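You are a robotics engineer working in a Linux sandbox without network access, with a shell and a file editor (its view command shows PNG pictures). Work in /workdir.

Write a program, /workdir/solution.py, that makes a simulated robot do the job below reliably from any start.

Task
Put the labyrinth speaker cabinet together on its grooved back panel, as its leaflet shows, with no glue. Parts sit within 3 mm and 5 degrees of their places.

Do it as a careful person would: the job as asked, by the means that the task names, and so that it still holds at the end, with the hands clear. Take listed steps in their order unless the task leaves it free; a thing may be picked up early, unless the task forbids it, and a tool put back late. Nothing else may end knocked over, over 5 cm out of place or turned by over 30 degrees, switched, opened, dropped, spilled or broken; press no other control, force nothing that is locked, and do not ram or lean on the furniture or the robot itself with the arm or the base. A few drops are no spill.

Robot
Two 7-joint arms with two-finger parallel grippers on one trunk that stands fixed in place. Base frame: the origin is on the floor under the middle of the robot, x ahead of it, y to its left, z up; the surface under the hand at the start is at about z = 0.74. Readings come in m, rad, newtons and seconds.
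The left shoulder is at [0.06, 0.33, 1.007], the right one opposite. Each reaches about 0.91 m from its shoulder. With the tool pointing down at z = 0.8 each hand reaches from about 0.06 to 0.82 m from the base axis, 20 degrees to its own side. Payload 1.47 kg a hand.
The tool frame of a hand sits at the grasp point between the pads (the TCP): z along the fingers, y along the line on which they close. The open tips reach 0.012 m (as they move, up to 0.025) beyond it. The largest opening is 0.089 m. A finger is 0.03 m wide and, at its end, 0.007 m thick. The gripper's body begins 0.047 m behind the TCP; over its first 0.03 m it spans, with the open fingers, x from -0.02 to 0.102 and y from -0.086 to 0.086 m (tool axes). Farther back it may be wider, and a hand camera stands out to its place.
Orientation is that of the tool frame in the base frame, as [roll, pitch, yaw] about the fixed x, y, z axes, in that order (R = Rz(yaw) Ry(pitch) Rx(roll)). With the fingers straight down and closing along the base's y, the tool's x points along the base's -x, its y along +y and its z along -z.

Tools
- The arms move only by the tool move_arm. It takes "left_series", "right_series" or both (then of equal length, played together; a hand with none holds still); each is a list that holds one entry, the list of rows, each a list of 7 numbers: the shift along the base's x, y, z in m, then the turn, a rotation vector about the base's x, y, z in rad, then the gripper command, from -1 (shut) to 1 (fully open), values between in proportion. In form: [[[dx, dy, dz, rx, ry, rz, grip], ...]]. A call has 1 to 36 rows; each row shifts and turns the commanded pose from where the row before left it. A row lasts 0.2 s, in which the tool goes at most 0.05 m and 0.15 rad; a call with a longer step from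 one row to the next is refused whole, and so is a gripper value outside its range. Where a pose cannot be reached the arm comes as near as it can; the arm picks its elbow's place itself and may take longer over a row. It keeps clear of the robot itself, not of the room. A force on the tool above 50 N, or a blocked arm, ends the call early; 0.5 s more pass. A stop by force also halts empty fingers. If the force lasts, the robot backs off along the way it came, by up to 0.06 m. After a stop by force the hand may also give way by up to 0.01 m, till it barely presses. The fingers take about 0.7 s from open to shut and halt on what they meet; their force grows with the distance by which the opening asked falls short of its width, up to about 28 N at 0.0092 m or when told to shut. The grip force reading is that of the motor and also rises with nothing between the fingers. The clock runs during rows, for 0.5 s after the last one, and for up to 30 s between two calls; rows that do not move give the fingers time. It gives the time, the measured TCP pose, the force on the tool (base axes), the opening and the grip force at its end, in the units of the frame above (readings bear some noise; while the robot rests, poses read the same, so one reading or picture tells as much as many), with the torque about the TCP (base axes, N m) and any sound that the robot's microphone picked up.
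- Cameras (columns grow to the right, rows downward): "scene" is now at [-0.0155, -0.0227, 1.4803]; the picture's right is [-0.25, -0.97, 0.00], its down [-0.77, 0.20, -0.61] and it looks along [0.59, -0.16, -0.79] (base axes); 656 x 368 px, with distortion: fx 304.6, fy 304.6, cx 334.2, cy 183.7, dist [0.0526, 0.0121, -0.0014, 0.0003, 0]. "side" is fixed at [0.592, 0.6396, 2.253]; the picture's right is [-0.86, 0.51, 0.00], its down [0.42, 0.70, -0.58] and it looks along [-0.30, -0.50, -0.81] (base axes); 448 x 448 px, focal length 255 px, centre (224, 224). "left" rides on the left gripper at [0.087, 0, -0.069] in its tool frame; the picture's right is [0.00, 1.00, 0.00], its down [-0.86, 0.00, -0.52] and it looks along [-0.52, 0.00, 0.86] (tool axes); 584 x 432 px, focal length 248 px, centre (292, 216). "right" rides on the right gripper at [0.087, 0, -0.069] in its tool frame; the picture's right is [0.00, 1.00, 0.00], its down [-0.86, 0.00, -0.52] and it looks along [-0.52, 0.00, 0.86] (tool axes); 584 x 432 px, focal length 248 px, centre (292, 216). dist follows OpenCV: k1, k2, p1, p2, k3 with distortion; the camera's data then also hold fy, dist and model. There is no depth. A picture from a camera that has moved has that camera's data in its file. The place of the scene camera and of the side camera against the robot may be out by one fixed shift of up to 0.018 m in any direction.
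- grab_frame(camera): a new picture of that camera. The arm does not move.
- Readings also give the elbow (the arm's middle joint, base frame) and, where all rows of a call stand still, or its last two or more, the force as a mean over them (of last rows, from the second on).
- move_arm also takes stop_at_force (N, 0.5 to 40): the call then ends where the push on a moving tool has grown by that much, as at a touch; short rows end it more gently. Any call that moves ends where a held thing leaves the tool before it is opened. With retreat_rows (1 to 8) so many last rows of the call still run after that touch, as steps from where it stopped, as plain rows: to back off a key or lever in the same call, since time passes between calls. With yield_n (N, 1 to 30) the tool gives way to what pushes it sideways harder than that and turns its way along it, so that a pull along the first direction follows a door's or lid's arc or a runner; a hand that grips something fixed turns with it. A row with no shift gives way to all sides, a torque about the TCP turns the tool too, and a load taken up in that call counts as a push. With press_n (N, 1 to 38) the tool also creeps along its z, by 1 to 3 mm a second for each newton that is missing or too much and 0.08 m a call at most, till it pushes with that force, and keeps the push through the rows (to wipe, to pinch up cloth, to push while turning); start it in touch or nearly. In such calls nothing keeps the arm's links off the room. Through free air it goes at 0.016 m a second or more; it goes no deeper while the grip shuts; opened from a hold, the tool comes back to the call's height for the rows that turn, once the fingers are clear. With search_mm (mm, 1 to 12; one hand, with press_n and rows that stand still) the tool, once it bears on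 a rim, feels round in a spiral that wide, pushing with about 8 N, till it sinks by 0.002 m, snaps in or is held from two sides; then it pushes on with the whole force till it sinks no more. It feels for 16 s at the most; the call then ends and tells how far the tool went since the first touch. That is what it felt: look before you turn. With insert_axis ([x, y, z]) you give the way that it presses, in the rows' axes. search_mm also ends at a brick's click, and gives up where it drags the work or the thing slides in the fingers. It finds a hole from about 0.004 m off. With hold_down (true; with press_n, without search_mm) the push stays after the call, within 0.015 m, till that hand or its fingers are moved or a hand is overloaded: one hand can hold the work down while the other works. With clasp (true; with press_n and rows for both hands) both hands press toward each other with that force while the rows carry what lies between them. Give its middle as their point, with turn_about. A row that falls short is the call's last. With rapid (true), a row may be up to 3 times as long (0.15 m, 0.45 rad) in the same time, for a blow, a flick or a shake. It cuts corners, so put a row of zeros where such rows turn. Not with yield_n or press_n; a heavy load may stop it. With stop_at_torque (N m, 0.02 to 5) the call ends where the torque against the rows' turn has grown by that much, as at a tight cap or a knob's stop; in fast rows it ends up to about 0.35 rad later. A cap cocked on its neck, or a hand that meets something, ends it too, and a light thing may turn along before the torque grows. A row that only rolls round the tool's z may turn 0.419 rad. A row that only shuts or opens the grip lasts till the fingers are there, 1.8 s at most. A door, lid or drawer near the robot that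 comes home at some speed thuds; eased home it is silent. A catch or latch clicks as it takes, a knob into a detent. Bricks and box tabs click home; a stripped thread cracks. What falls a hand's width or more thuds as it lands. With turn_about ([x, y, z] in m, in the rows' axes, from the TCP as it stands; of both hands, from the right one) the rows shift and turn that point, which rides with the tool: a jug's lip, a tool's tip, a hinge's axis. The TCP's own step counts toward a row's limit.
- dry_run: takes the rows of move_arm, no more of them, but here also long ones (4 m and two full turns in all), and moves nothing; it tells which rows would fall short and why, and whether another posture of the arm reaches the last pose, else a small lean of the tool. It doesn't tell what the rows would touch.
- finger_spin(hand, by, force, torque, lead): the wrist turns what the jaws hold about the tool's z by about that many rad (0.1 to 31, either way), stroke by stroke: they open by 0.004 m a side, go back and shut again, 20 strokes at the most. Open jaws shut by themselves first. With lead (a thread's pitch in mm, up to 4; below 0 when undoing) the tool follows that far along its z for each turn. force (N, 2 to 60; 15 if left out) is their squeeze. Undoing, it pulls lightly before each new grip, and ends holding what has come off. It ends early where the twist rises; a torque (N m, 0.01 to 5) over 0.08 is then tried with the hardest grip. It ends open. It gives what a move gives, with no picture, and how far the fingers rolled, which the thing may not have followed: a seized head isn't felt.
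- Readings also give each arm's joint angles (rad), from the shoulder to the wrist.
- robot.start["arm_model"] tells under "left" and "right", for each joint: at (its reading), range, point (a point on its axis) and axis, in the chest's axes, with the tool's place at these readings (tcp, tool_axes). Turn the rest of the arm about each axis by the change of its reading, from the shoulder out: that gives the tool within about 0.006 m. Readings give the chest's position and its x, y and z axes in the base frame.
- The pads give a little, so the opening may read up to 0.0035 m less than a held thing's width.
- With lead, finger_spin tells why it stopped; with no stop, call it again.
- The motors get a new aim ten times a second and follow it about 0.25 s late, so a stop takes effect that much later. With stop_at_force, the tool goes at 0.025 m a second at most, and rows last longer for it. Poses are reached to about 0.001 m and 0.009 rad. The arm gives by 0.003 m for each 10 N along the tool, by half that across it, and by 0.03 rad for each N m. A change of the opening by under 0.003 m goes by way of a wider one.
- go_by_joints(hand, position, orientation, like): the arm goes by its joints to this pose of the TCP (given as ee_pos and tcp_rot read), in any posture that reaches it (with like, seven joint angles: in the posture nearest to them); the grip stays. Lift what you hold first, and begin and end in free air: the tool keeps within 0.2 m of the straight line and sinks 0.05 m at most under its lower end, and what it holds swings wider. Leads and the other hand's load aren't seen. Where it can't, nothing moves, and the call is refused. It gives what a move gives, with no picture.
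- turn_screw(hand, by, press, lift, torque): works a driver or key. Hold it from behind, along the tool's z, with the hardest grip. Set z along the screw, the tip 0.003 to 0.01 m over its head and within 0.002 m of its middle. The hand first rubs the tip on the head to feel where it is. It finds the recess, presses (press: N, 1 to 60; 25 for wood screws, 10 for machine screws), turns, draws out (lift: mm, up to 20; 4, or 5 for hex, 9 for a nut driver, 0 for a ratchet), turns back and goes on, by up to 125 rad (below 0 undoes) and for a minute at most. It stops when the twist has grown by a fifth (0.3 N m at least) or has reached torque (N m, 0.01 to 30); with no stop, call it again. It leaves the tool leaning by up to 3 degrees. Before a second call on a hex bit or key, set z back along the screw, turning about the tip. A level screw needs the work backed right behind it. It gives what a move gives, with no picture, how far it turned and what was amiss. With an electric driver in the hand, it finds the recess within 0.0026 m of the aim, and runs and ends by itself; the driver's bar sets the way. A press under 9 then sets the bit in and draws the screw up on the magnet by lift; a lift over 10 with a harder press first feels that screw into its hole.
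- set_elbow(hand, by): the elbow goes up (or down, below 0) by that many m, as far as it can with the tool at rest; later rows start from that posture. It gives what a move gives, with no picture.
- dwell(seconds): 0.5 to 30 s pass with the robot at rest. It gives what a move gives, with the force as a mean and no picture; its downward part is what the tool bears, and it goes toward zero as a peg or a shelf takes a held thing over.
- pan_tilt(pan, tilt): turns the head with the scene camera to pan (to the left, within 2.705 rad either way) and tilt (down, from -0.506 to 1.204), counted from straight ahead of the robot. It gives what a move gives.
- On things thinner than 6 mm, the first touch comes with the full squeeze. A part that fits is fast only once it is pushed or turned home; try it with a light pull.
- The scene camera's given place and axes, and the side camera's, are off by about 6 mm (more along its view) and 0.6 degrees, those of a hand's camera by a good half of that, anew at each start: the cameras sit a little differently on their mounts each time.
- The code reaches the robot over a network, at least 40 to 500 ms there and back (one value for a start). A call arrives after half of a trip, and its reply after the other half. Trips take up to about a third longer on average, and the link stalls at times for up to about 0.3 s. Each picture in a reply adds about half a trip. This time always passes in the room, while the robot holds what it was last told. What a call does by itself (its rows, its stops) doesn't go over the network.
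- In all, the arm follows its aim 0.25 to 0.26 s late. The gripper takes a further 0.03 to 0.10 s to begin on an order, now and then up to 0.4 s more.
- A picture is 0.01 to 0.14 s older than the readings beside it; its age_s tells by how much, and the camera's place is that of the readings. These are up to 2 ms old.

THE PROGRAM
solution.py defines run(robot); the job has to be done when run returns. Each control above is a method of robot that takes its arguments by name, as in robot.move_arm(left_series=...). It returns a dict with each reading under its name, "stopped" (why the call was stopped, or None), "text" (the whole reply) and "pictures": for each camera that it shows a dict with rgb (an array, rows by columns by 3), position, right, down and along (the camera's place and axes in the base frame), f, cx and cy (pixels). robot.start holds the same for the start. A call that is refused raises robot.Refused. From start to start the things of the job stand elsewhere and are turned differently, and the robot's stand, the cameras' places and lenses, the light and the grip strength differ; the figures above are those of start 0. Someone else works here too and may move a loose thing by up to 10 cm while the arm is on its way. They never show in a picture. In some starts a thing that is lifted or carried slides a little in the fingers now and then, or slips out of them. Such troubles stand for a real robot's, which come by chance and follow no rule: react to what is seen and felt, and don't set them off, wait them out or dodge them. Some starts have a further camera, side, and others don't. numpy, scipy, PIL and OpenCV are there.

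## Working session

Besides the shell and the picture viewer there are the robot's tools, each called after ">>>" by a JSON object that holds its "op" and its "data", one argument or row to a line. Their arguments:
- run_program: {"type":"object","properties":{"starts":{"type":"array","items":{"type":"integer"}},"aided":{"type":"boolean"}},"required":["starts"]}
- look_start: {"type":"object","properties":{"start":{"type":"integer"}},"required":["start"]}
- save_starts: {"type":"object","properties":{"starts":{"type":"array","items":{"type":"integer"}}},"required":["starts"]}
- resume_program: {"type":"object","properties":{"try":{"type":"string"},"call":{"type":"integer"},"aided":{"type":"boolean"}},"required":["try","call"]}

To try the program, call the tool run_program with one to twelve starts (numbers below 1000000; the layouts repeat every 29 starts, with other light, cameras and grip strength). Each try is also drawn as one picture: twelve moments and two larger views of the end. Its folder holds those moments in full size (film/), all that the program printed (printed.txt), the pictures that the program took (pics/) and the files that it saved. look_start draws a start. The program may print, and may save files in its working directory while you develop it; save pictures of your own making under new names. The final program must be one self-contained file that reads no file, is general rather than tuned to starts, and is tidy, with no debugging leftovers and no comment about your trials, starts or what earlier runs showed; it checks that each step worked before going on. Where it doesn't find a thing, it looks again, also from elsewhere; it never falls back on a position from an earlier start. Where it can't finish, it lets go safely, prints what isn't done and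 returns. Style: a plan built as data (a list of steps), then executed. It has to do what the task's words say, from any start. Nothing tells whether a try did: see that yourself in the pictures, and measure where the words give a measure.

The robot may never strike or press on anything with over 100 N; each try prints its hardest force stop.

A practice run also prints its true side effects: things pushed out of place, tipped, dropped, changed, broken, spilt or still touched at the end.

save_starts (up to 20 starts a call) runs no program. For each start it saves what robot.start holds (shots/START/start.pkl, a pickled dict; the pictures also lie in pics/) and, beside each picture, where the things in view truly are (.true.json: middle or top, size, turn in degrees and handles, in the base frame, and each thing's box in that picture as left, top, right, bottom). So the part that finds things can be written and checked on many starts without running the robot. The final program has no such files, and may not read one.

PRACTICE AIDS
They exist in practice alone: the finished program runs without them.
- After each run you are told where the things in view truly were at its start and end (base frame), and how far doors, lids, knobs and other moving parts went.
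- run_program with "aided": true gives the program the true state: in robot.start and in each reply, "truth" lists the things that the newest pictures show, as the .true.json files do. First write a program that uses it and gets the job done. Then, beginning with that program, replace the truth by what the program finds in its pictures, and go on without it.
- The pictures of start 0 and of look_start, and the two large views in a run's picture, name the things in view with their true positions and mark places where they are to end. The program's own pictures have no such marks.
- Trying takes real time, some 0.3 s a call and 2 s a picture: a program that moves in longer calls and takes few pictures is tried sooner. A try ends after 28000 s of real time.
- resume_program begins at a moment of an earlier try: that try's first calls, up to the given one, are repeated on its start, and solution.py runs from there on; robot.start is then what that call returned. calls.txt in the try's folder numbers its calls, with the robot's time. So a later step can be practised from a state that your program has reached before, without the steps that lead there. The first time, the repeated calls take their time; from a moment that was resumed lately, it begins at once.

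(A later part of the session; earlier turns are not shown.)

>>> {"op": "run_program", "data": {
  "starts": [0]
}}

```text
start 0: the program ran to its end; ended at 81 s after 117 calls; force stops 0; side effects: none; picture: runs/010_start0/film.png
truly, at the start (base frame, m): grooved back panel middle [0.498, -0.093, 0.747], turned -26.0 degrees; long wall middle [0.781, 0.288, 0.778], turned -68.0 degrees; long wall middle [0.744, 0.274, 0.778], turned -68.0 degrees; short wall middle [0.706, 0.259, 0.778], turned -68.0 degrees; short wall middle [0.669, 0.244, 0.778], turned -68.0 degrees; walnut divider middle [0.632, 0.229, 0.778], turned -68.0 degrees; walnut divider middle [0.595, 0.215, 0.778], turned -68.0 degrees; walnut divider middle [0.558, 0.2, 0.778], turned -68.0 degrees; foam damper middle [0.735, 0.003, 0.763], turned 159.0 degrees; foam damper middle [0.514, 0.1, 0.763], turned -142.0 degrees; short dowel middle [0.756, -0.167, 0.764], turned -106.0 degrees; short dowel middle [0.746, -0.202, 0.764], turned -106.0 degrees; short dowel middle [0.735, -0.236, 0.764], turned -106.0 degrees; short dowel middle [0.725, -0.271, 0.764], turned -106.0 degrees; bamboo baffle middle [0.589, -0.308, 0.774], turned -84.0 degrees; panel rest middle [0.588, -0.303, 0.754], turned -84.0 degrees
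truly, at the end (base frame, m): grooved back panel middle [0.498, -0.093, 0.747], turned -26.0 degrees; long wall middle [0.781, 0.288, 0.778], turned -68.0 degrees; long wall middle [0.744, 0.274, 0.778], turned -68.0 degrees; short wall middle [0.706, 0.259, 0.778], turned -68.0 degrees; short wall middle [0.669, 0.244, 0.778], turned -68.0 degrees; walnut divider middle [0.632, 0.229, 0.778], turned -68.0 degrees; walnut divider middle [0.595, 0.215, 0.778], turned -68.0 degrees; walnut divider middle [0.558, 0.2, 0.778], turned -68.0 degrees; foam damper middle [0.735, 0.003, 0.763], turned 159.0 degrees; foam damper middle [0.514, 0.1, 0.763], turned -142.0 degrees; bamboo baffle middle [0.589, -0.308, 0.774], turned -84.0 degrees; panel rest middle [0.588, -0.303, 0.754], turned -84.0 degrees; dowel block middle [0.74, -0.219, 0.75], turned -106.0 degrees; yellow capacitor middle [0.36, -0.705, 0.75], turned -6.0 degrees; blue terminal pack middle [0.48, -0.705, 0.75], turned -3.0 degrees; panel rack middle [0.669, 0.244, 0.75], turned -68.0 degrees
  681 1588 -309 1196 -143]
z [ 0.  3. -4.] [0. 0. 0.] | err [0.2 0.4 0.4] [ 0.79  1.79 -0.21] [ 162  468  681 1588 -309 1196 -143]
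yaw [ 0.  3. -4.] [ 0.   0.  -1.5] | err [0.2 0.4 0.3] [0.82 1.88 1.27] [ 162  468  681 1588 -309 1196 -143]
yaw [ 0.  3. -4.] [ 0.  0. -3.] | err [0.2 0.4 0.4] [0.83 1.88 2.77] [ 162  468  681 1588 -309 1196 -143]
yaw [ 0.  3. -4.] [ 0.   0.  -4.5] | err [0.2 0.4 0.3] [0.79 1.86 4.27] [ 162  468  681 1588 -309 1196 -143]
yaw [ 0.  3. -4.] [ 0.  0. -6.] | err [-0.1 -0.6  0.2] [ 0.85  2.07 -3.05] [ 162  469  682 1587 -311 1197 -150]
yaw [ 0.  3. -4.] [ 0.   0.  -7.5] | err [0.3 0.7 0.3] [ 0.56  1.69 -1.72] [ 161  468  682 1590 -311 1196 -152]
yaw [ 0.  3. -4.] [ 0.  0. -9.] | err [0.3 0.6 0.3] [ 0.54  1.78 -0.2 ] [ 161  468  682 1588 -311 1197 -152]
yaw [ 0.  3. -4.] [  0.    0.  -10.5] | err [0.3 0.6 0.3] [0.54 1.78 1.3 ] [ 161  468  682 1588 -311 1197 -152]
yaw [ 0.  3. -4.] [  0.   0. -12.] | err [0.3 0.6 0.3] [0.54 1.74 2.76] [ 161  468  682 1588 -311 1197 -152]
bounce [ 0.  3. -4.] [  0.   0. -12.] | err [-0.6  0.8 -0.4] [0.75 1.69 3.14] [ 159  466  682 1593 -309 1194 -152]
bounce [ 0.  3. -4.] [  0.   0. -12.] | err [-0.3  0.7  0.3] [0.72 1.86 3.32] [ 161  466  681 1592 -309 1196 -152]
bounce [ 0.  3. -4.] [  0.   0. -12.] | err [0.4 0.5 0.4] [1.03 1.86 2.84] [ 162  468  681 1588 -309 1197 -152]
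bounce [ 0.  3. -4.] [  0.   0. -12.] | err [0.5 0.5 0.3] [1.14 1.95 2.83] [ 162  468  679 1588 -309 1197 -152]
bounce [ 0.  3. -4.] [  0.   0. -12.] | err [-0.4  0.6  1. ] [0.68 1.78 3.25] [ 162  466  679 1590 -307 1197 -152]
bounce [ 0.  3. -4.] [  0.   0. -12.] | err [0.7 0.3 0.4] [0.67 1.77 2.81] [ 164  468  677 1588 -309 1197 -154]
bounce x [ 0.  3. -4.] [  0.   0. -12.] | err [ 0.1  1.  -0.8] [0.81 2.   2.93] [ 162  466  677 1593 -307 1194 -154]
bounce x [ 0.  3. -4.] [  0.   0. -12.] | err [-0.2  0.5 -0.9] [0.81 2.04 2.95] [ 164  468  677 1592 -309 1194 -152]
bounce x [ 0.  3. -4.] [  0.   0. -12.] | err [ 0.   1.  -0.5] [0.81 2.01 3.06] [ 164  466  677 1592 -307 1194 -154]
bounce x [ 0.  3. -4.] [  0.   0. -12.] | err [ 0.   0.8 -0.5] [0.81 2.04 3.02] [ 164  466  675 1590 -307 1194 -154]
dwell [ 0.  3. -4.] [  0.   0. -12.] | err [ 0.   0.8 -0.5] [0.81 2.08 3.04] [ 164  466  675 1590 -307 1194 -154]
dwell [ 0.  3. -4.] [  0.   0. -12.] | err [ 0.   0.8 -0.5] [0.79 2.13 3.04] [ 164  466  675 1590 -307 1194 -154]
dwell [ 0.  3. -4.] [  0.   0. -12.] | err [ 0.   0.8 -0.5] [0.79 2.13 3.04] [ 164  466  675 1590 -307 1194 -154]
```

```bash
cd /workdir; cat runs/010_start0/printed.txt
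```

```text
7.0 2.7334368228912354 [np.float64(0.26235759809432896), 0.6, 0.65, 1.7, -0.35, 1.2, -0.08483995310226877] [ 0.17  0.47  0.68  1.57 -0.31  1.21 -0.14]
0 [0. 0. 0.] [0. 0. 0.] | err [0.  0.1 0. ] [0.88 2.19 0.17] [ 169  475  684 1571 -312 1211 -136]
y [0.   0.25 0.  ] [0. 0. 0.] | err [ 0.   -0.05  0.1 ] [ 0.72  1.79 -0.62] [ 169  473  682 1571 -312 1210 -138]
y [0.  0.5 0. ] [0. 0. 0.] | err [ 0.  -0.3  0.1] [ 0.73  1.92 -0.64] [ 169  473  682 1571 -312 1210 -138]
y [0.   0.75 0.  ] [0. 0. 0.] | err [0.2  0.55 0.  ] [ 0.81  2.   -0.55] [ 166  471  682 1574 -311 1210 -140]
y [0. 1. 0.] [0. 0. 0.] | err [0.2 0.2 0. ] [ 0.76  2.07 -0.65] [ 168  471  682 1573 -311 1210 -140]
y [0.   1.25 0.  ] [0. 0. 0.] | err [ 0.2  -0.05  0.  ] [ 0.76  2.07 -0.65] [ 168  471  682 1573 -311 1210 -140]
y [0.  1.5 0. ] [0. 0. 0.] | err [ 0.2 -0.3  0. ] [ 0.81  2.07 -0.67] [ 168  471  682 1573 -311 1210 -140]
y [0.   1.75 0.  ] [0. 0. 0.] | err [0.5  0.45 0.  ] [ 1.03  1.75 -0.33] [ 164  469  682 1576 -311 1208 -141]
y [0. 2. 0.] [0. 0. 0.] | err [ 0.5  0.1 -0.1] [ 0.93  1.82 -0.38] [ 164  469  682 1576 -311 1208 -141]
y [0.   2.25 0.  ] [0. 0. 0.] | err [-0.2   0.65 -0.3 ] [ 0.87  1.86 -0.44] [ 162  466  684 1581 -309 1206 -143]
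y [0.  2.5 0. ] [0. 0. 0.] | err [-0.1  0.4 -0.3] [ 0.84  1.95 -0.34] [ 162  468  684 1581 -309 1206 -143]
y [0.   2.75 0.  ] [0. 0. 0.] | err [-0.1   0.15 -0.3 ] [ 0.76  1.93 -0.33] [ 162  468  684 1581 -309 1206 -143]
y [0. 3. 0.] [0. 0. 0.] | err [-0.1 -0.1 -0.3] [ 0.8   1.95 -0.33] [ 162  468  684 1581 -309 1206 -143]
-y [0.   2.75 0.  ] [0. 0. 0.] | err [-0.1   0.05  1.  ] [ 0.49  1.67 -0.5 ] [ 162  466  684 1580 -307 1208 -143]
-y [0.  2.5 0. ] [0. 0. 0.] | err [-0.1  0.3  0.9] [ 0.61  1.88 -0.51] [ 162  466  684 1580 -307 1208 -143]
-y [0.   2.25 0.  ] [0. 0. 0.] | err [-0.1   0.55  0.9 ] [ 0.61  1.81 -0.49] [ 162  466  684 1580 -307 1208 -143]
-y [0. 2. 0.] [0. 0. 0.] | err [-0.1  0.8  0.9] [ 0.61  1.81 -0.49] [ 162  466  684 1580 -307 1208 -143]
-y [0.   1.75 0.  ] [0. 0. 0.] | err [-0.1   1.05 -0.2 ] [ 0.71  2.   -0.31] [ 162  468  682 1581 -309 1206 -143]
-y [0.  1.5 0. ] [0. 0. 0.] | err [0.5 0.7 0. ] [ 0.92  1.85 -0.11] [ 164  469  682 1576 -311 1208 -141]
-y [0.   1.25 0.  ] [0. 0. 0.] | err [ 0.   -0.15  0.1 ] [ 1.06  2.25 -0.36] [ 168  471  682 1573 -311 1210 -140]
-y [0. 1. 0.] [0. 0. 0.] | err [0.  0.2 0.1] [ 1.06  2.21 -0.38] [ 168  471  682 1573 -311 1210 -140]
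yF [0.   1.25 0.  ] [0. 0. 0.] | err [ 0.   -0.05  0.1 ] [ 1.02  2.21 -0.37] [ 168  471  682 1573 -311 1210 -140]
yF [0.  1.5 0. ] [0. 0. 0.] | err [ 0.  -0.3  0.1] [ 1.02  2.21 -0.37] [ 168  471  682 1573 -311 1210 -140]
yF [0.   1.75 0.  ] [0. 0. 0.] | err [ 0.4   0.65 -0.1 ] [ 0.58  1.78 -0.17] [ 164  469  682 1576 -309 1208 -141]
yF [0. 2. 0.] [0. 0. 0.] | err [ 0.4  0.3 -0.1] [ 0.63  1.85 -0.36] [ 164  469  682 1576 -311 1208 -141]
yF [0.   2.25 0.  ] [0. 0. 0.] | err [0.6  0.95 0.  ] [ 0.74  1.85 -0.5 ] [ 162  468  682 1578 -309 1208 -145]
yF [0.  2.5 0. ] [0. 0. 0.] | err [ 0.1  0.9 -0.1] [ 0.67  1.83 -0.48] [ 162  466  682 1581 -307 1206 -145]
yF [0.   2.75 0.  ] [0. 0. 0.] | err [ 0.    0.55 -0.3 ] [ 1.11  1.74 -0.31] [ 162  466  682 1581 -307 1206 -145]
yF [0. 3. 0.] [0. 0. 0.] | err [ 0.   0.3 -0.3] [ 1.11  1.74 -0.31] [ 162  466  682 1581 -307 1206 -145]
z [ 0.   3.  -0.5] [0. 0. 0.] | err [0.1 0.3 0.2] [ 1.11  1.74 -0.31] [ 162  466  682 1581 -307 1206 -145]
z [ 0.  3. -1.] [0. 0. 0.] | err [0.1 0.3 0.7] [ 1.11  1.71 -0.27] [ 162  466  682 1581 -307 1206 -145]
z [ 0.   3.  -1.5] [0. 0. 0.] | err [0.1 0.2 0.3] [ 0.82  2.16 -0.53] [ 162  468  682 1583 -309 1203 -143]
z [ 0.  3. -2.] [0. 0. 0.] | err [-0.2  0.3 -0.2] [ 1.01  2.36 -0.63] [ 162  468  682 1585 -309 1201 -143]
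z [ 0.   3.  -2.5] [0. 0. 0.] | err [-0.2  0.3  0.4] [ 0.89  2.15 -0.62] [ 162  468  682 1585 -309 1201 -143]
z [ 0.  3. -3.] [0. 0. 0.] | err [-0.1  0.6  0.5] [ 0.86  1.98 -0.67] [ 161  468  681 1587 -309 1199 -143]
z [ 0.   3.  -3.5] [0. 0. 0.] | err [ 0.1  0.4 -0.3] [ 0.93  2.07 -0.21] [ 162  468  681 1588 -309 1196 -143]
z [ 0.  3. -4.] [0. 0. 0.] | err [0.2 0.4 0.4] [ 0.79  1.79 -0.21] [ 162  468  681 1588 -309 1196 -143]
yaw [ 0.  3. -4.] [ 0.   0.  -1.5] | err [0.2 0.4 0.3] [0.82 1.88 1.27] [ 162  468  681 1588 -309 1196 -143]
yaw [ 0.  3. -4.] [ 0.  0. -3.] | err [0.2 0.4 0.4] [0.83 1.88 2.77] [ 162  468  681 1588 -309 1196 -143]
yaw [ 0.  3. -4.] [ 0.   0.  -4.5] | err [0.2 0.4 0.3] [0.79 1.86 4.27] [ 162  468  681 1588 -309 1196 -143]
yaw [ 0.  3. -4.] [ 0.  0. -6.] | err [-0.1 -0.6  0.2] [ 0.85  2.07 -3.05] [ 162  469  682 1587 -311 1197 -150]
yaw [ 0.  3. -4.] [ 0.   0.  -7.5] | err [0.3 0.7 0.3] [ 0.56  1.69 -1.72] [ 161  468  682 1590 -311 1196 -152]
yaw [ 0.  3. -4.] [ 0.  0. -9.] | err [0.3 0.6 0.3] [ 0.54  1.78 -0.2 ] [ 161  468  682 1588 -311 1197 -152]
yaw [ 0.  3. -4.] [  0.    0.  -10.5] | err [0.3 0.6 0.3] [0.54 1.78 1.3 ] [ 161  468  682 1588 -311 1197 -152]
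yaw [ 0.  3. -4.] [  0.   0. -12.] | err [0.3 0.6 0.3] [0.54 1.74 2.76] [ 161  468  682 1588 -311 1197 -152]
bounce [ 0.  3. -4.] [  0.   0. -12.] | err [-0.6  0.8 -0.4] [0.75 1.69 3.14] [ 159  466  682 1593 -309 1194 -152]
bounce [ 0.  3. -4.] [  0.   0. -12.] | err [-0.3  0.7  0.3] [0.72 1.86 3.32] [ 161  466  681 1592 -309 1196 -152]
bounce [ 0.  3. -4.] [  0.   0. -12.] | err [0.4 0.5 0.4] [1.03 1.86 2.84] [ 162  468  681 1588 -309 1197 -152]
bounce [ 0.  3. -4.] [  0.   0. -12.] | err [0.5 0.5 0.3] [1.14 1.95 2.83] [ 162  468  679 1588 -309 1197 -152]
bounce [ 0.  3. -4.] [  0.   0. -12.] | err [-0.4  0.6  1. ] [0.68 1.78 3.25] [ 162  466  679 1590 -307 1197 -152]
bounce [ 0.  3. -4.] [  0.   0. -12.] | err [0.7 0.3 0.4] [0.67 1.77 2.81] [ 164  468  677 1588 -309 1197 -154]
bounce x [ 0.  3. -4.] [  0.   0. -12.] | err [ 0.1  1.  -0.8] [0.81 2.   2.93] [ 162  466  677 1593 -307 1194 -154]
bounce x [ 0.  3. -4.] [  0.   0. -12.] | err [-0.2  0.5 -0.9] [0.81 2.04 2.95] [ 164  468  677 1592 -309 1194 -152]
bounce x [ 0.  3. -4.] [  0.   0. -12.] | err [ 0.   1.  -0.5] [0.81 2.01 3.06] [ 164  466  677 1592 -307 1194 -154]
bounce x [ 0.  3. -4.] [  0.   0. -12.] | err [ 0.   0.8 -0.5] [0.81 2.04 3.02] [ 164  466  675 1590 -307 1194 -154]
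dwell [ 0.  3. -4.] [  0.   0. -12.] | err [ 0.   0.8 -0.5] [0.81 2.08 3.04] [ 164  466  675 1590 -307 1194 -154]
dwell [ 0.  3. -4.] [  0.   0. -12.] | err [ 0.   0.8 -0.5] [0.79 2.13 3.04] [ 164  466  675 1590 -307 1194 -154]
dwell [ 0.  3. -4.] [  0.   0. -12.] | err [ 0.   0.8 -0.5] [0.79 2.13 3.04] [ 164  466  675 1590 -307 1194 -154]
```

```bash
cd /workdir && ls && cat build.sh && cat src/a_base.py src/b_shapes.py
```

```text
__pycache__
build.sh
exp
pics
runs
shots
solution.py
src
start0
tools
view
#!/bin/bash
cd /workdir; cat src/[a-w]_*.py "$@" > solution.py; python3 -m py_compile solution.py && wc -l solution.py
"""Assembles the labyrinth speaker cabinet on its grooved back panel."""
import itertools
from dataclasses import dataclass, field

import cv2
import numpy as np
from scipy.ndimage import gaussian_filter1d
from scipy.spatial.transform import Rotation

MM = 1e-3
DEG = np.pi / 180
TABLE = 0.74
UP = np.array([0.0, 0.0, 1.0])
DOWNWARD = np.diag([-1.0, 1.0, -1.0])


class Trouble(Exception):
    """A step did not go as intended."""


# ---------------------------------------------------------------- geometry

def spin(vector):
    return Rotation.from_rotvec(vector).as_matrix()


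def turn_of(matrix):
    return Rotation.from_matrix(matrix[:3, :3]).as_rotvec()


def pose(place=(0, 0, 0), yaw=0.0, axes=None):
    T = np.eye(4)
    T[:3, :3] = spin(UP * yaw) if axes is None else axes
    T[:3, 3] = place
    return T


def twist(step):
    return pose(step[:3], axes=spin(step[3:]))


def inverse(T):
    return pose(-T[:3, :3].T @ T[:3, 3], axes=T[:3, :3].T)


def apply(T, points):
    return np.asarray(points, float) @ T[:3, :3].T + T[:3, 3]


def shifted(T, shift):
    return pose(T[:3, 3] + shift, axes=T[:3, :3])


def raised(T, height):
    return shifted(T, UP * height)


def unit(vector):
    return vector / np.maximum(np.linalg.norm(vector, axis=-1, keepdims=True), 1e-12)


def wrap(angle, period=2 * np.pi):
    return (angle + period / 2) % period - period / 2


def yaw_of(T):
    return np.arctan2(T[1, 0], T[0, 0])


def gap(A, B):
    """The shift and the turn, in base axes, that lead from pose A to pose B."""
    return B[:3, 3] - A[:3, 3], turn_of(B[:3, :3] @ A[:3, :3].T)


def tool_axes(heading, lean=(0, 0, 0)):
    return spin(lean) @ spin(UP * heading) @ DOWNWARD


def heading_and_lean(T):
    axis = np.cross(-UP, T[:3, 2])
    lean = unit(axis) * np.arctan2(np.linalg.norm(axis), -T[2, 2])
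    return yaw_of(spin(-lean) @ T[:3, :3] @ DOWNWARD), lean


# ---------------------------------------------------------------- the kit's shapes

class Shape:
    """A box with sampled edges. An edge has a tangent, the normals of the two faces that meet
    in it, their widths, and a flag that says that the first face is the brighter one."""

    def __init__(self, name, size_mm):
        self.name = name
        self.half = np.array(size_mm) * MM / 2
        self.rows = []

    def outline(self, points_mm, height, depth, bright=False):
        """Adds a closed edge of the top face, which lies to the left of it."""
        points = [np.array([x * MM, y * MM, height]) for x, y in points_mm]
        for a, b in zip(points, points[1:] + points[:1]):
            self.edge(a, b, UP, np.cross(unit(b - a), UP), 1.0, depth, bright)
        return self

    def hole(self, x, y, radius, bright=True):
        angles = -np.linspace(0, 2 * np.pi, int(max(16, 2.5 * radius)), endpoint=False)
        for out in np.stack([np.cos(angles), np.sin(angles), 0 * angles], 1):
            point = np.array([x * MM, y * MM, self.half[2]]) + out * radius * MM
            self.rows.append(np.r_[point, np.cross(out, UP), UP, -out, 1.0, 1.0, bright])
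        return self

    def edge(self, a, b, first, second, first_width, second_width, bright=False):
        length = np.linalg.norm(b - a)
        count = int(max(length / (3 * MM), min(length / (1.2 * MM), 7), 1))
        margin = min(1.5 * MM, length / 2)
        for along in np.linspace(margin, length - margin, count):
            point = a + unit(b - a) * along
            self.rows.append(np.r_[point, np.cross(first, second), first, second,
                                   first_width, second_width, bright])

    def box_edges(self):
        axes = np.eye(3)
        for i, j, k in ((2, 0, 1), (2, 1, 0), (0, 1, 2)):
            for si, sj in itertools.product((1, -1), repeat=2):
                middle = axes[i] * si * self.half[i] + axes[j] * sj * self.half[j]
                reach = axes[k] * self.half[k]
                self.edge(middle - reach, middle + reach, axes[i] * si, axes[j] * sj,
                          2 * self.half[j], 2 * self.half[i])
        return self

    def edges(self, eye):
        return np.array(self.rows)


class Rod(Shape):
    """A round rod along z, whose outline depends on where it is seen from."""

    def edges(self, eye):
        radius, end = self.half[0], self.half[2]
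        flat = np.hypot(eye[0], eye[1])
        facing, aside = np.arctan2(eye[1], eye[0]), np.arccos(min(radius / flat, 1.0))
        rows = []
        for side in (1, -1):
            out = np.array([np.cos(facing + side * aside), np.sin(facing + side * aside), 0])
            for z in np.linspace(-end + 2 * MM, end - 2 * MM, 20):
                rows.append(np.r_[out * radius + UP * z, UP, unit(eye), unit(eye), 1.0, 1.0, 0])
        for side in (1, -1):
            middle = facing + (np.pi if side * eye[2] > end else 0)
            for angle in middle + np.linspace(-0.9, 0.9, 9):
                out = np.array([np.cos(angle), np.sin(angle), 0])
                point = out * radius + UP * side * end
                rows.append(np.r_[point, np.cross(UP, out), unit(eye), unit(eye), 1.0, 1.0, 0])
        return np.array(rows)


def rectangle(x, y):
    return [(-x, -y), (x, -y), (x, y), (-x, y)]


def make_panel():
    shape = Shape('back panel', (240, 160, 15))
    x, y, w, e = 102.8, 62.8, 4.7, 25.4
    inner = [(-x, -y), (-38 - w, -y), (-38 - w, e), (-38 + w, e), (-38 + w, -y),
             (62 - w, -y), (62 - w, e), (62 + w, e), (62 + w, -y), (x, -y), (x, y),
             (12 + w, y), (12 + w, -e), (12 - w, -e), (12 - w, y), (-x, y)]
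    top = shape.half[2]
    shape.outline(rectangle(120, 80), top, 15 * MM, True)
    shape.outline(rectangle(115.2, 75.2)[::-1], top, 1.0, True)
    return shape.outline(inner, top, 1.0, True)


def make_baffle():
    shape = Shape('baffle', (240, 160, 12))
    top = shape.half[2]
    shape.outline(rectangle(120, 80), top, 12 * MM)
    for (x0, y0), (x1, y1) in (((71.3, -42), (71.3, 42)), ((77, 47.3), (93, 47.3)),
                               ((98.7, 42), (98.7, -42)), ((93, -47.3), (77, -47.3))):
        a, b = np.array([x0 * MM, y0 * MM, top]), np.array([x1 * MM, y1 * MM, top])
        shape.edge(a, b, UP, np.cross(unit(b - a), UP), 1.0, 1.0, True)
    for x, y in rectangle(85, 69):
        shape.hole(x, y, 3.3)
    return shape.hole(-72.3, 0, 26.5)


PANEL = make_panel()
BAFFLE = make_baffle()
DIVIDER = Shape('divider', (88, 9, 60)).box_edges()
SHORT_WALL = Shape('short wall', (125, 12, 60)).box_edges()
LONG_WALL = Shape('long wall', (230, 12, 60)).box_edges().hole(-85, 0, 3.2).hole(85, 0, 3.2)
DAMPER = Shape('damper', (39, 46, 46)).box_edges()
DOWEL = Rod('dowel', (6, 6, 30))
BLOCK = Shape('dowel block', (150, 40, 20)).box_edges()
RACK = Shape('rack', (80, 280, 20)).box_edges()
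REST = Shape('panel rest', (120, 100, 28))


@dataclass(eq=False)
class Body:
    shape: Shape
    T: np.ndarray
    holder: object = None

    def where(self, tools=None):
        """The pose in the base frame; T is relative to the tool while a hand holds the body."""
        if self.holder is None:
            return self.T
        return (self.holder.T if tools is None else tools[self.holder.name]) @ self.T
```

```bash
cd /workdir && cat src/c_vision.py src/d_arm.py
```

```text
# ---------------------------------------------------------------- cameras and edge fitting

CAMERA_MOUNT = pose((0.0867, 0, -0.0693), axes=spin((0, -31.12 * DEG, 0)) @ spin(UP * np.pi / 2))


def finger_reach(opening):
    """How far the fingertips stand beyond the tool point."""
    return 0.0242 - (opening / 2 - 0.005) ** 2 / 0.125


def gripper_boxes(opening):
    """The gripper as (pose, half size) boxes in the tool frame."""
    half, tip = opening / 2 / MM, finger_reach(opening) / MM
    spans = [((-23, 23), (-52, 52), (-75, -47)), ((-48, 33), (-52, 52), (-170, -75)),
             ((60, 102), (-18, 18), (-100, -72))]
    for side in (1, -1):
        for width, thickness, back, front in ((15, 7, 9, 0), (15, 12, 40, 9), (14, 20, 50, 40), (10, 48, 90, 50)):
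            spans.append(((-width, width), (side * half, side * (half + thickness)), (tip - back, tip - front)))
    return [(pose(np.mean(s, axis=1) * MM), np.ptp(s, axis=1) * MM / 2) for s in spans]


def blocked(eye, points, boxes):
    """Tells for each point whether a box lies between it and the eye."""
    hidden = np.zeros(len(points), bool)
    for T, half in boxes:
        start = apply(inverse(T), eye)
        step = (points - eye) @ T[:3, :3]
        step[np.abs(step) < 1e-9] = 1e-9
        a, b = (-half - start) / step, (half - start) / step
        enter, leave = np.minimum(a, b).max(1), np.maximum(a, b).min(1)
        hidden |= (enter < leave) & (leave > 0) & (enter < 1 - 1.5 * MM / np.linalg.norm(step, axis=1))
    return hidden


class View:
    """A picture of a hand's camera, with the state of both hands when it was taken."""

    def __init__(self, arm, picture, arms):
        self.arm = arm
        self.image = np.asarray(picture['rgb'], np.float32)
        self.focal = picture['f']
        self.centre = np.array([picture['cx'], picture['cy']]) - 0.5
        self.tools = {a.name: a.T.copy() for a in arms}
        given = np.stack([picture['right'], picture['down'], picture['along']], 1)
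        self.tools[arm.name][:3, :3] = spin(turn_of(given)) @ CAMERA_MOUNT[:3, :3].T
        self.hands = [(self.tools[a.name] @ T, half + 1.5 * MM)
                      for a in arms for T, half in gripper_boxes(a.opening)
                      if a is not arm or T[0, 3] < 0.05]

    @property
    def camera(self):
        return self.tools[self.arm.name] @ self.arm.mount

    def project(self, points):
        q = apply(inverse(self.camera), points)
        return q[..., :2] / np.maximum(q[..., 2:], 1e-3) * self.focal + self.centre

    def in_frame(self, pixels, margin=4):
        return ((pixels[..., 0] > margin) & (pixels[..., 0] < self.image.shape[1] - 1 - margin)
                & (pixels[..., 1] > margin) & (pixels[..., 1] < self.image.shape[0] - 55))

    def sample(self, pixels, image=None):
        pixels = pixels.astype(np.float32)
        return cv2.remap(self.image if image is None else image, pixels[..., 0], pixels[..., 1],
                         cv2.INTER_CUBIC, borderMode=cv2.BORDER_REPLICATE)

    def visible_edges(self, body, others):
        """The body's edge samples that show: body points, pixels, normals and brightness flags."""
        T = body.where(self.tools)
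        eye = self.camera[:3, 3]
        rows = body.shape.edges(apply(inverse(T), eye))
        points, first, second = apply(T, rows[:, :3]), rows[:, 6:9] @ T[:3, :3].T, rows[:, 9:12] @ T[:3, :3].T
        pixels = self.project(points)
        along = unit(self.project(points + rows[:, 3:6] @ T[:3, :3].T * 1e-4) - pixels)
        normals = np.stack([along[:, 1], -along[:, 0]], 1)
        sight = eye - points
        scale = self.focal / (sight ** 2).sum(1)
        widths = [(face * sight).sum(1) * scale * rows[:, column]
                  for face, column in ((first, 12), (second, 13))]
        sliver = ((widths[0] > 0.6) & (widths[0] < 2.5)) | ((widths[1] > 0.6) & (widths[1] < 2.5))
        keep = (np.maximum(*widths) > 2.5) & ~sliver & self.in_frame(pixels)
        keep &= (widths[0] > 0) | (rows[:, 14] == 0)
        boxes = self.hands + [(b.where(self.tools), b.shape.half + 0.5 * MM) for b in others if b is not body]
        keep[keep] = ~blocked(eye, points[keep], boxes)
        return rows[keep, :3], pixels[keep], normals[keep], rows[keep, 14] > 0

    def edge_profiles(self, pixels, normals, bright, reach):
        """Edge strength across each edge sample, at the returned offsets in pixels."""
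        step = 0.25 if reach < 3 else 0.5
        offsets = np.arange(-reach - 2, reach + 2.01, step)
        line = pixels[:, None] + normals[:, None] * offsets[None, :, None]
        along = np.stack([-normals[:, 1], normals[:, 0]], 1)[:, None]
        colours = sum(self.sample(line + along * k) for k in (-1, 0, 1)) / 3
        slope = gaussian_filter1d(colours, 0.65 / step, axis=1, order=1) / step
        strength = np.sqrt((slope ** 2).mean(2))
        strength[bright[:, None] & (slope[..., :2].mean(2) < 0)] = 0
        level = colours.mean(2).mean(1, keepdims=True)
        return offsets, strength / (1.5 + 0.02 * level)

    def find_edges(self, pixels, normals, bright, reach):
        """For each edge sample, the offset of the best edge within reach, and whether there is one."""
        offsets, strength = self.edge_profiles(pixels, normals, bright, reach)
        left, middle, right = strength[:, :-2], strength[:, 1:-1], strength[:, 2:]
        peak = (middle >= left) & (middle > right) & (middle > 1) & (np.abs(offsets[1:-1]) <= reach)
        merit = peak * np.sqrt(middle) * np.exp(-0.5 * (offsets[1:-1] / reach) ** 2)
        pick = np.arange(len(merit)), merit.argmax(1)
        a, b, c = left[pick], middle[pick], right[pick]
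        fine = 0.5 * (a - c) / np.minimum(a - 2 * b + c, -1e-6) * (offsets[1] - offsets[0])
        return offsets[1:-1][pick[1]] + fine, merit[pick] > 0


@dataclass
class Fit:
    support: float
    count: int
    spread: np.ndarray


ON_TABLE = np.array([0.01, 0.01, 1e-6, 1e-6, 1e-6, 0.1])
FREE = np.array([0.01, 0.01, 0.01, 0.1, 0.1, 0.1])
MOUNT_PLAY = np.array([0.004, 0.004, 0.006, 0.007, 0.007, 0.007])


def fit(body, views, others, play=ON_TABLE, reaches=(6, 4, 3, 2, 1.5, 1.5), calibrate=()):
    """Moves the body, within its play, till its edges lie on those in the pictures. The camera
    mounts of the arms in calibrate are adjusted along with it."""
    start = body.T.copy()
    size = 6 + 6 * len(calibrate)
    prior = np.diag(np.concatenate([play] + [MOUNT_PLAY] * len(calibrate)) ** -2.0)
    result = Fit(0.0, 0, play)
    for reach in reaches:
        slopes, misses, total = [], [], 0
        for view in views:
            points, pixels, normals, bright = view.visible_edges(body, others)
            total += len(points)
            if not len(points):
                continue
            offsets, found = view.find_edges(pixels, normals, bright, reach)
            points, normals = points[found], normals[found]
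            relative = inverse(view.camera) @ body.where(view.tools)
            q = apply(relative, points)
            pull = np.c_[normals, -(normals * q[:, :2]).sum(1) / q[:, 2]] * view.focal / q[:, 2:]
            local = pull @ relative[:3, :3]
            slope = np.zeros((len(points), size))
            slope[:, :6] = np.c_[local, np.cross(points, local)]
            if view.arm in calibrate:
                first = 6 + 6 * calibrate.index(view.arm)
                slope[:, first:first + 6] = -np.c_[pull, np.cross(q, pull)]
            slopes.append(slope)
            misses.append(offsets[found])
        if sum(map(len, misses)) < 6:
            return Fit(0.0, total, play)
        slope, miss = np.vstack(slopes), np.concatenate(misses)
        moved = [inverse(start) @ body.T] + [inverse(CAMERA_MOUNT) @ arm.mount for arm in calibrate]
        moved = np.concatenate([np.r_[T[:3, 3], turn_of(T)] for T in moved])
        step = np.zeros(size)
        for scale in np.geomspace(reach / 2, max(reach / 6, 0.3), 6):
            weight = 1 / (1 + ((miss - slope @ step) / scale) ** 2)
            normal = slope.T @ (slope * weight[:, None]) + prior
            step = np.linalg.solve(normal, slope.T @ (miss * weight) - prior @ moved)
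        body.T = body.T @ twist(step[:6])
        for i, arm in enumerate(calibrate):
            arm.mount = arm.mount @ twist(step[6 + 6 * i:12 + 6 * i])
        support = np.sum(np.abs(miss - slope @ step) < 0.8) / total
        result = Fit(support, total, np.sqrt(np.diag(np.linalg.inv(normal))[:6]))
    return result


# ---------------------------------------------------------------- arms

WIDEST = 0.089


class Arm:
    def __init__(self, robot, name, report):
        self.robot, self.name, self.report = robot, name, report
        self.side = 1 if name == 'left' else -1
        self.shoulder = np.array([0.06, 0.33 * self.side, 1.007])
        self.mount = CAMERA_MOUNT.copy()
        self.read(robot.start)
        self.aim = self.T.copy()
        self.grip = WIDEST

    def read(self, reply):
        def get(key):
            return np.array(reply[f'{self.name}_{key}'], float)

        self.T = pose(get('ee_pos'), axes=Rotation.from_euler('xyz', get('tcp_rot')).as_matrix())
        self.force = get('mean force' if f'{self.name}_mean force' in reply else 'contact_force')
        self.torque = get('torque')
        self.opening = float(get('gripper_width'))
        self.joints = get('joint angles')

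    def bearing(self, T):
        offset = T[:3, 3] - self.shoulder
        return np.arctan2(offset[1], offset[0])

    def wrist_angle(self, T):
        """Roughly the last joint's angle at this pose."""
        return wrap(self.side * (heading_and_lean(T)[0] - self.bearing(T)) - np.pi + 0.25)

    def spare_reach(self, T):
        """How far the arm is from being stretched at this pose."""
        offset = T[:3, 3] - 0.247 * T[:3, 2] - self.shoulder
        along = offset @ T[:3, 2]
        across = np.linalg.norm(offset - along * T[:3, 2])
        return 0.649 - np.hypot(along, across - 0.076)

    def send(self, poses, still=2, **options):
        """Leads the tool through poses that lie a row apart, and returns the reply."""
        grip = float(np.clip(2 * self.grip / WIDEST - 1, -1, 1))
        poses = list(poses)
        poses += [poses[-1] if poses else self.aim] * still
        for first in range(0, len(poses), 36):
            batch = poses[first:first + 36]
            rows = [[float(v) for v in np.concatenate(gap(a, b))] + [grip]
                    for a, b in zip([self.aim] + batch, batch)]
            reply = self.robot.move_arm(**{f'{self.name}_series': [rows]}, **options)
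            self.report(reply)
            self.aim = batch[-1]
            shift, turn = gap(self.T, self.aim)
            if reply['stopped'] or np.linalg.norm(shift) > 5 * MM or np.linalg.norm(turn) > 0.04:
                self.aim = self.T.copy()
                break
        return reply

    def line(self, start, goal, speed=0.04, extra_turn=0.0):
        (heading, lean), (end_heading, end_lean) = heading_and_lean(start), heading_and_lean(goal)
        turn = wrap(end_heading - heading) + extra_turn
        shift = goal[:3, 3] - start[:3, 3]
        swing = abs(turn) + np.linalg.norm(end_lean - lean)
        count = int(np.ceil(max(np.linalg.norm(shift) / speed, swing / min(0.14, 6 * speed), 1)))
        return [pose(start[:3, 3] + shift * s, axes=tool_axes(heading + turn * s, lean + (end_lean - lean) * s))
                for s in np.arange(1, count + 1) / count]

    def move(self, goal, speed=0.02, **options):
        return self.send(self.line(self.aim, goal, speed), **options)

    def swing(self, goal):
        """The path to a pose, turning the way round that the wrist allows."""
        now = self.joints[6] + wrap(self.wrist_angle(self.aim) - self.joints[6])
        turn = wrap(heading_and_lean(goal)[0] - heading_and_lean(self.aim)[0])
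        arrival = now + self.side * (turn - self.bearing(goal) + self.bearing(self.aim))
        laps = np.round((self.wrist_angle(goal) - arrival) / (2 * np.pi))
        return self.line(self.aim, goal, extra_turn=self.side * 2 * np.pi * laps)

    def set_grip(self, opening):
        self.grip = opening
        return self.send([], still=3)
```

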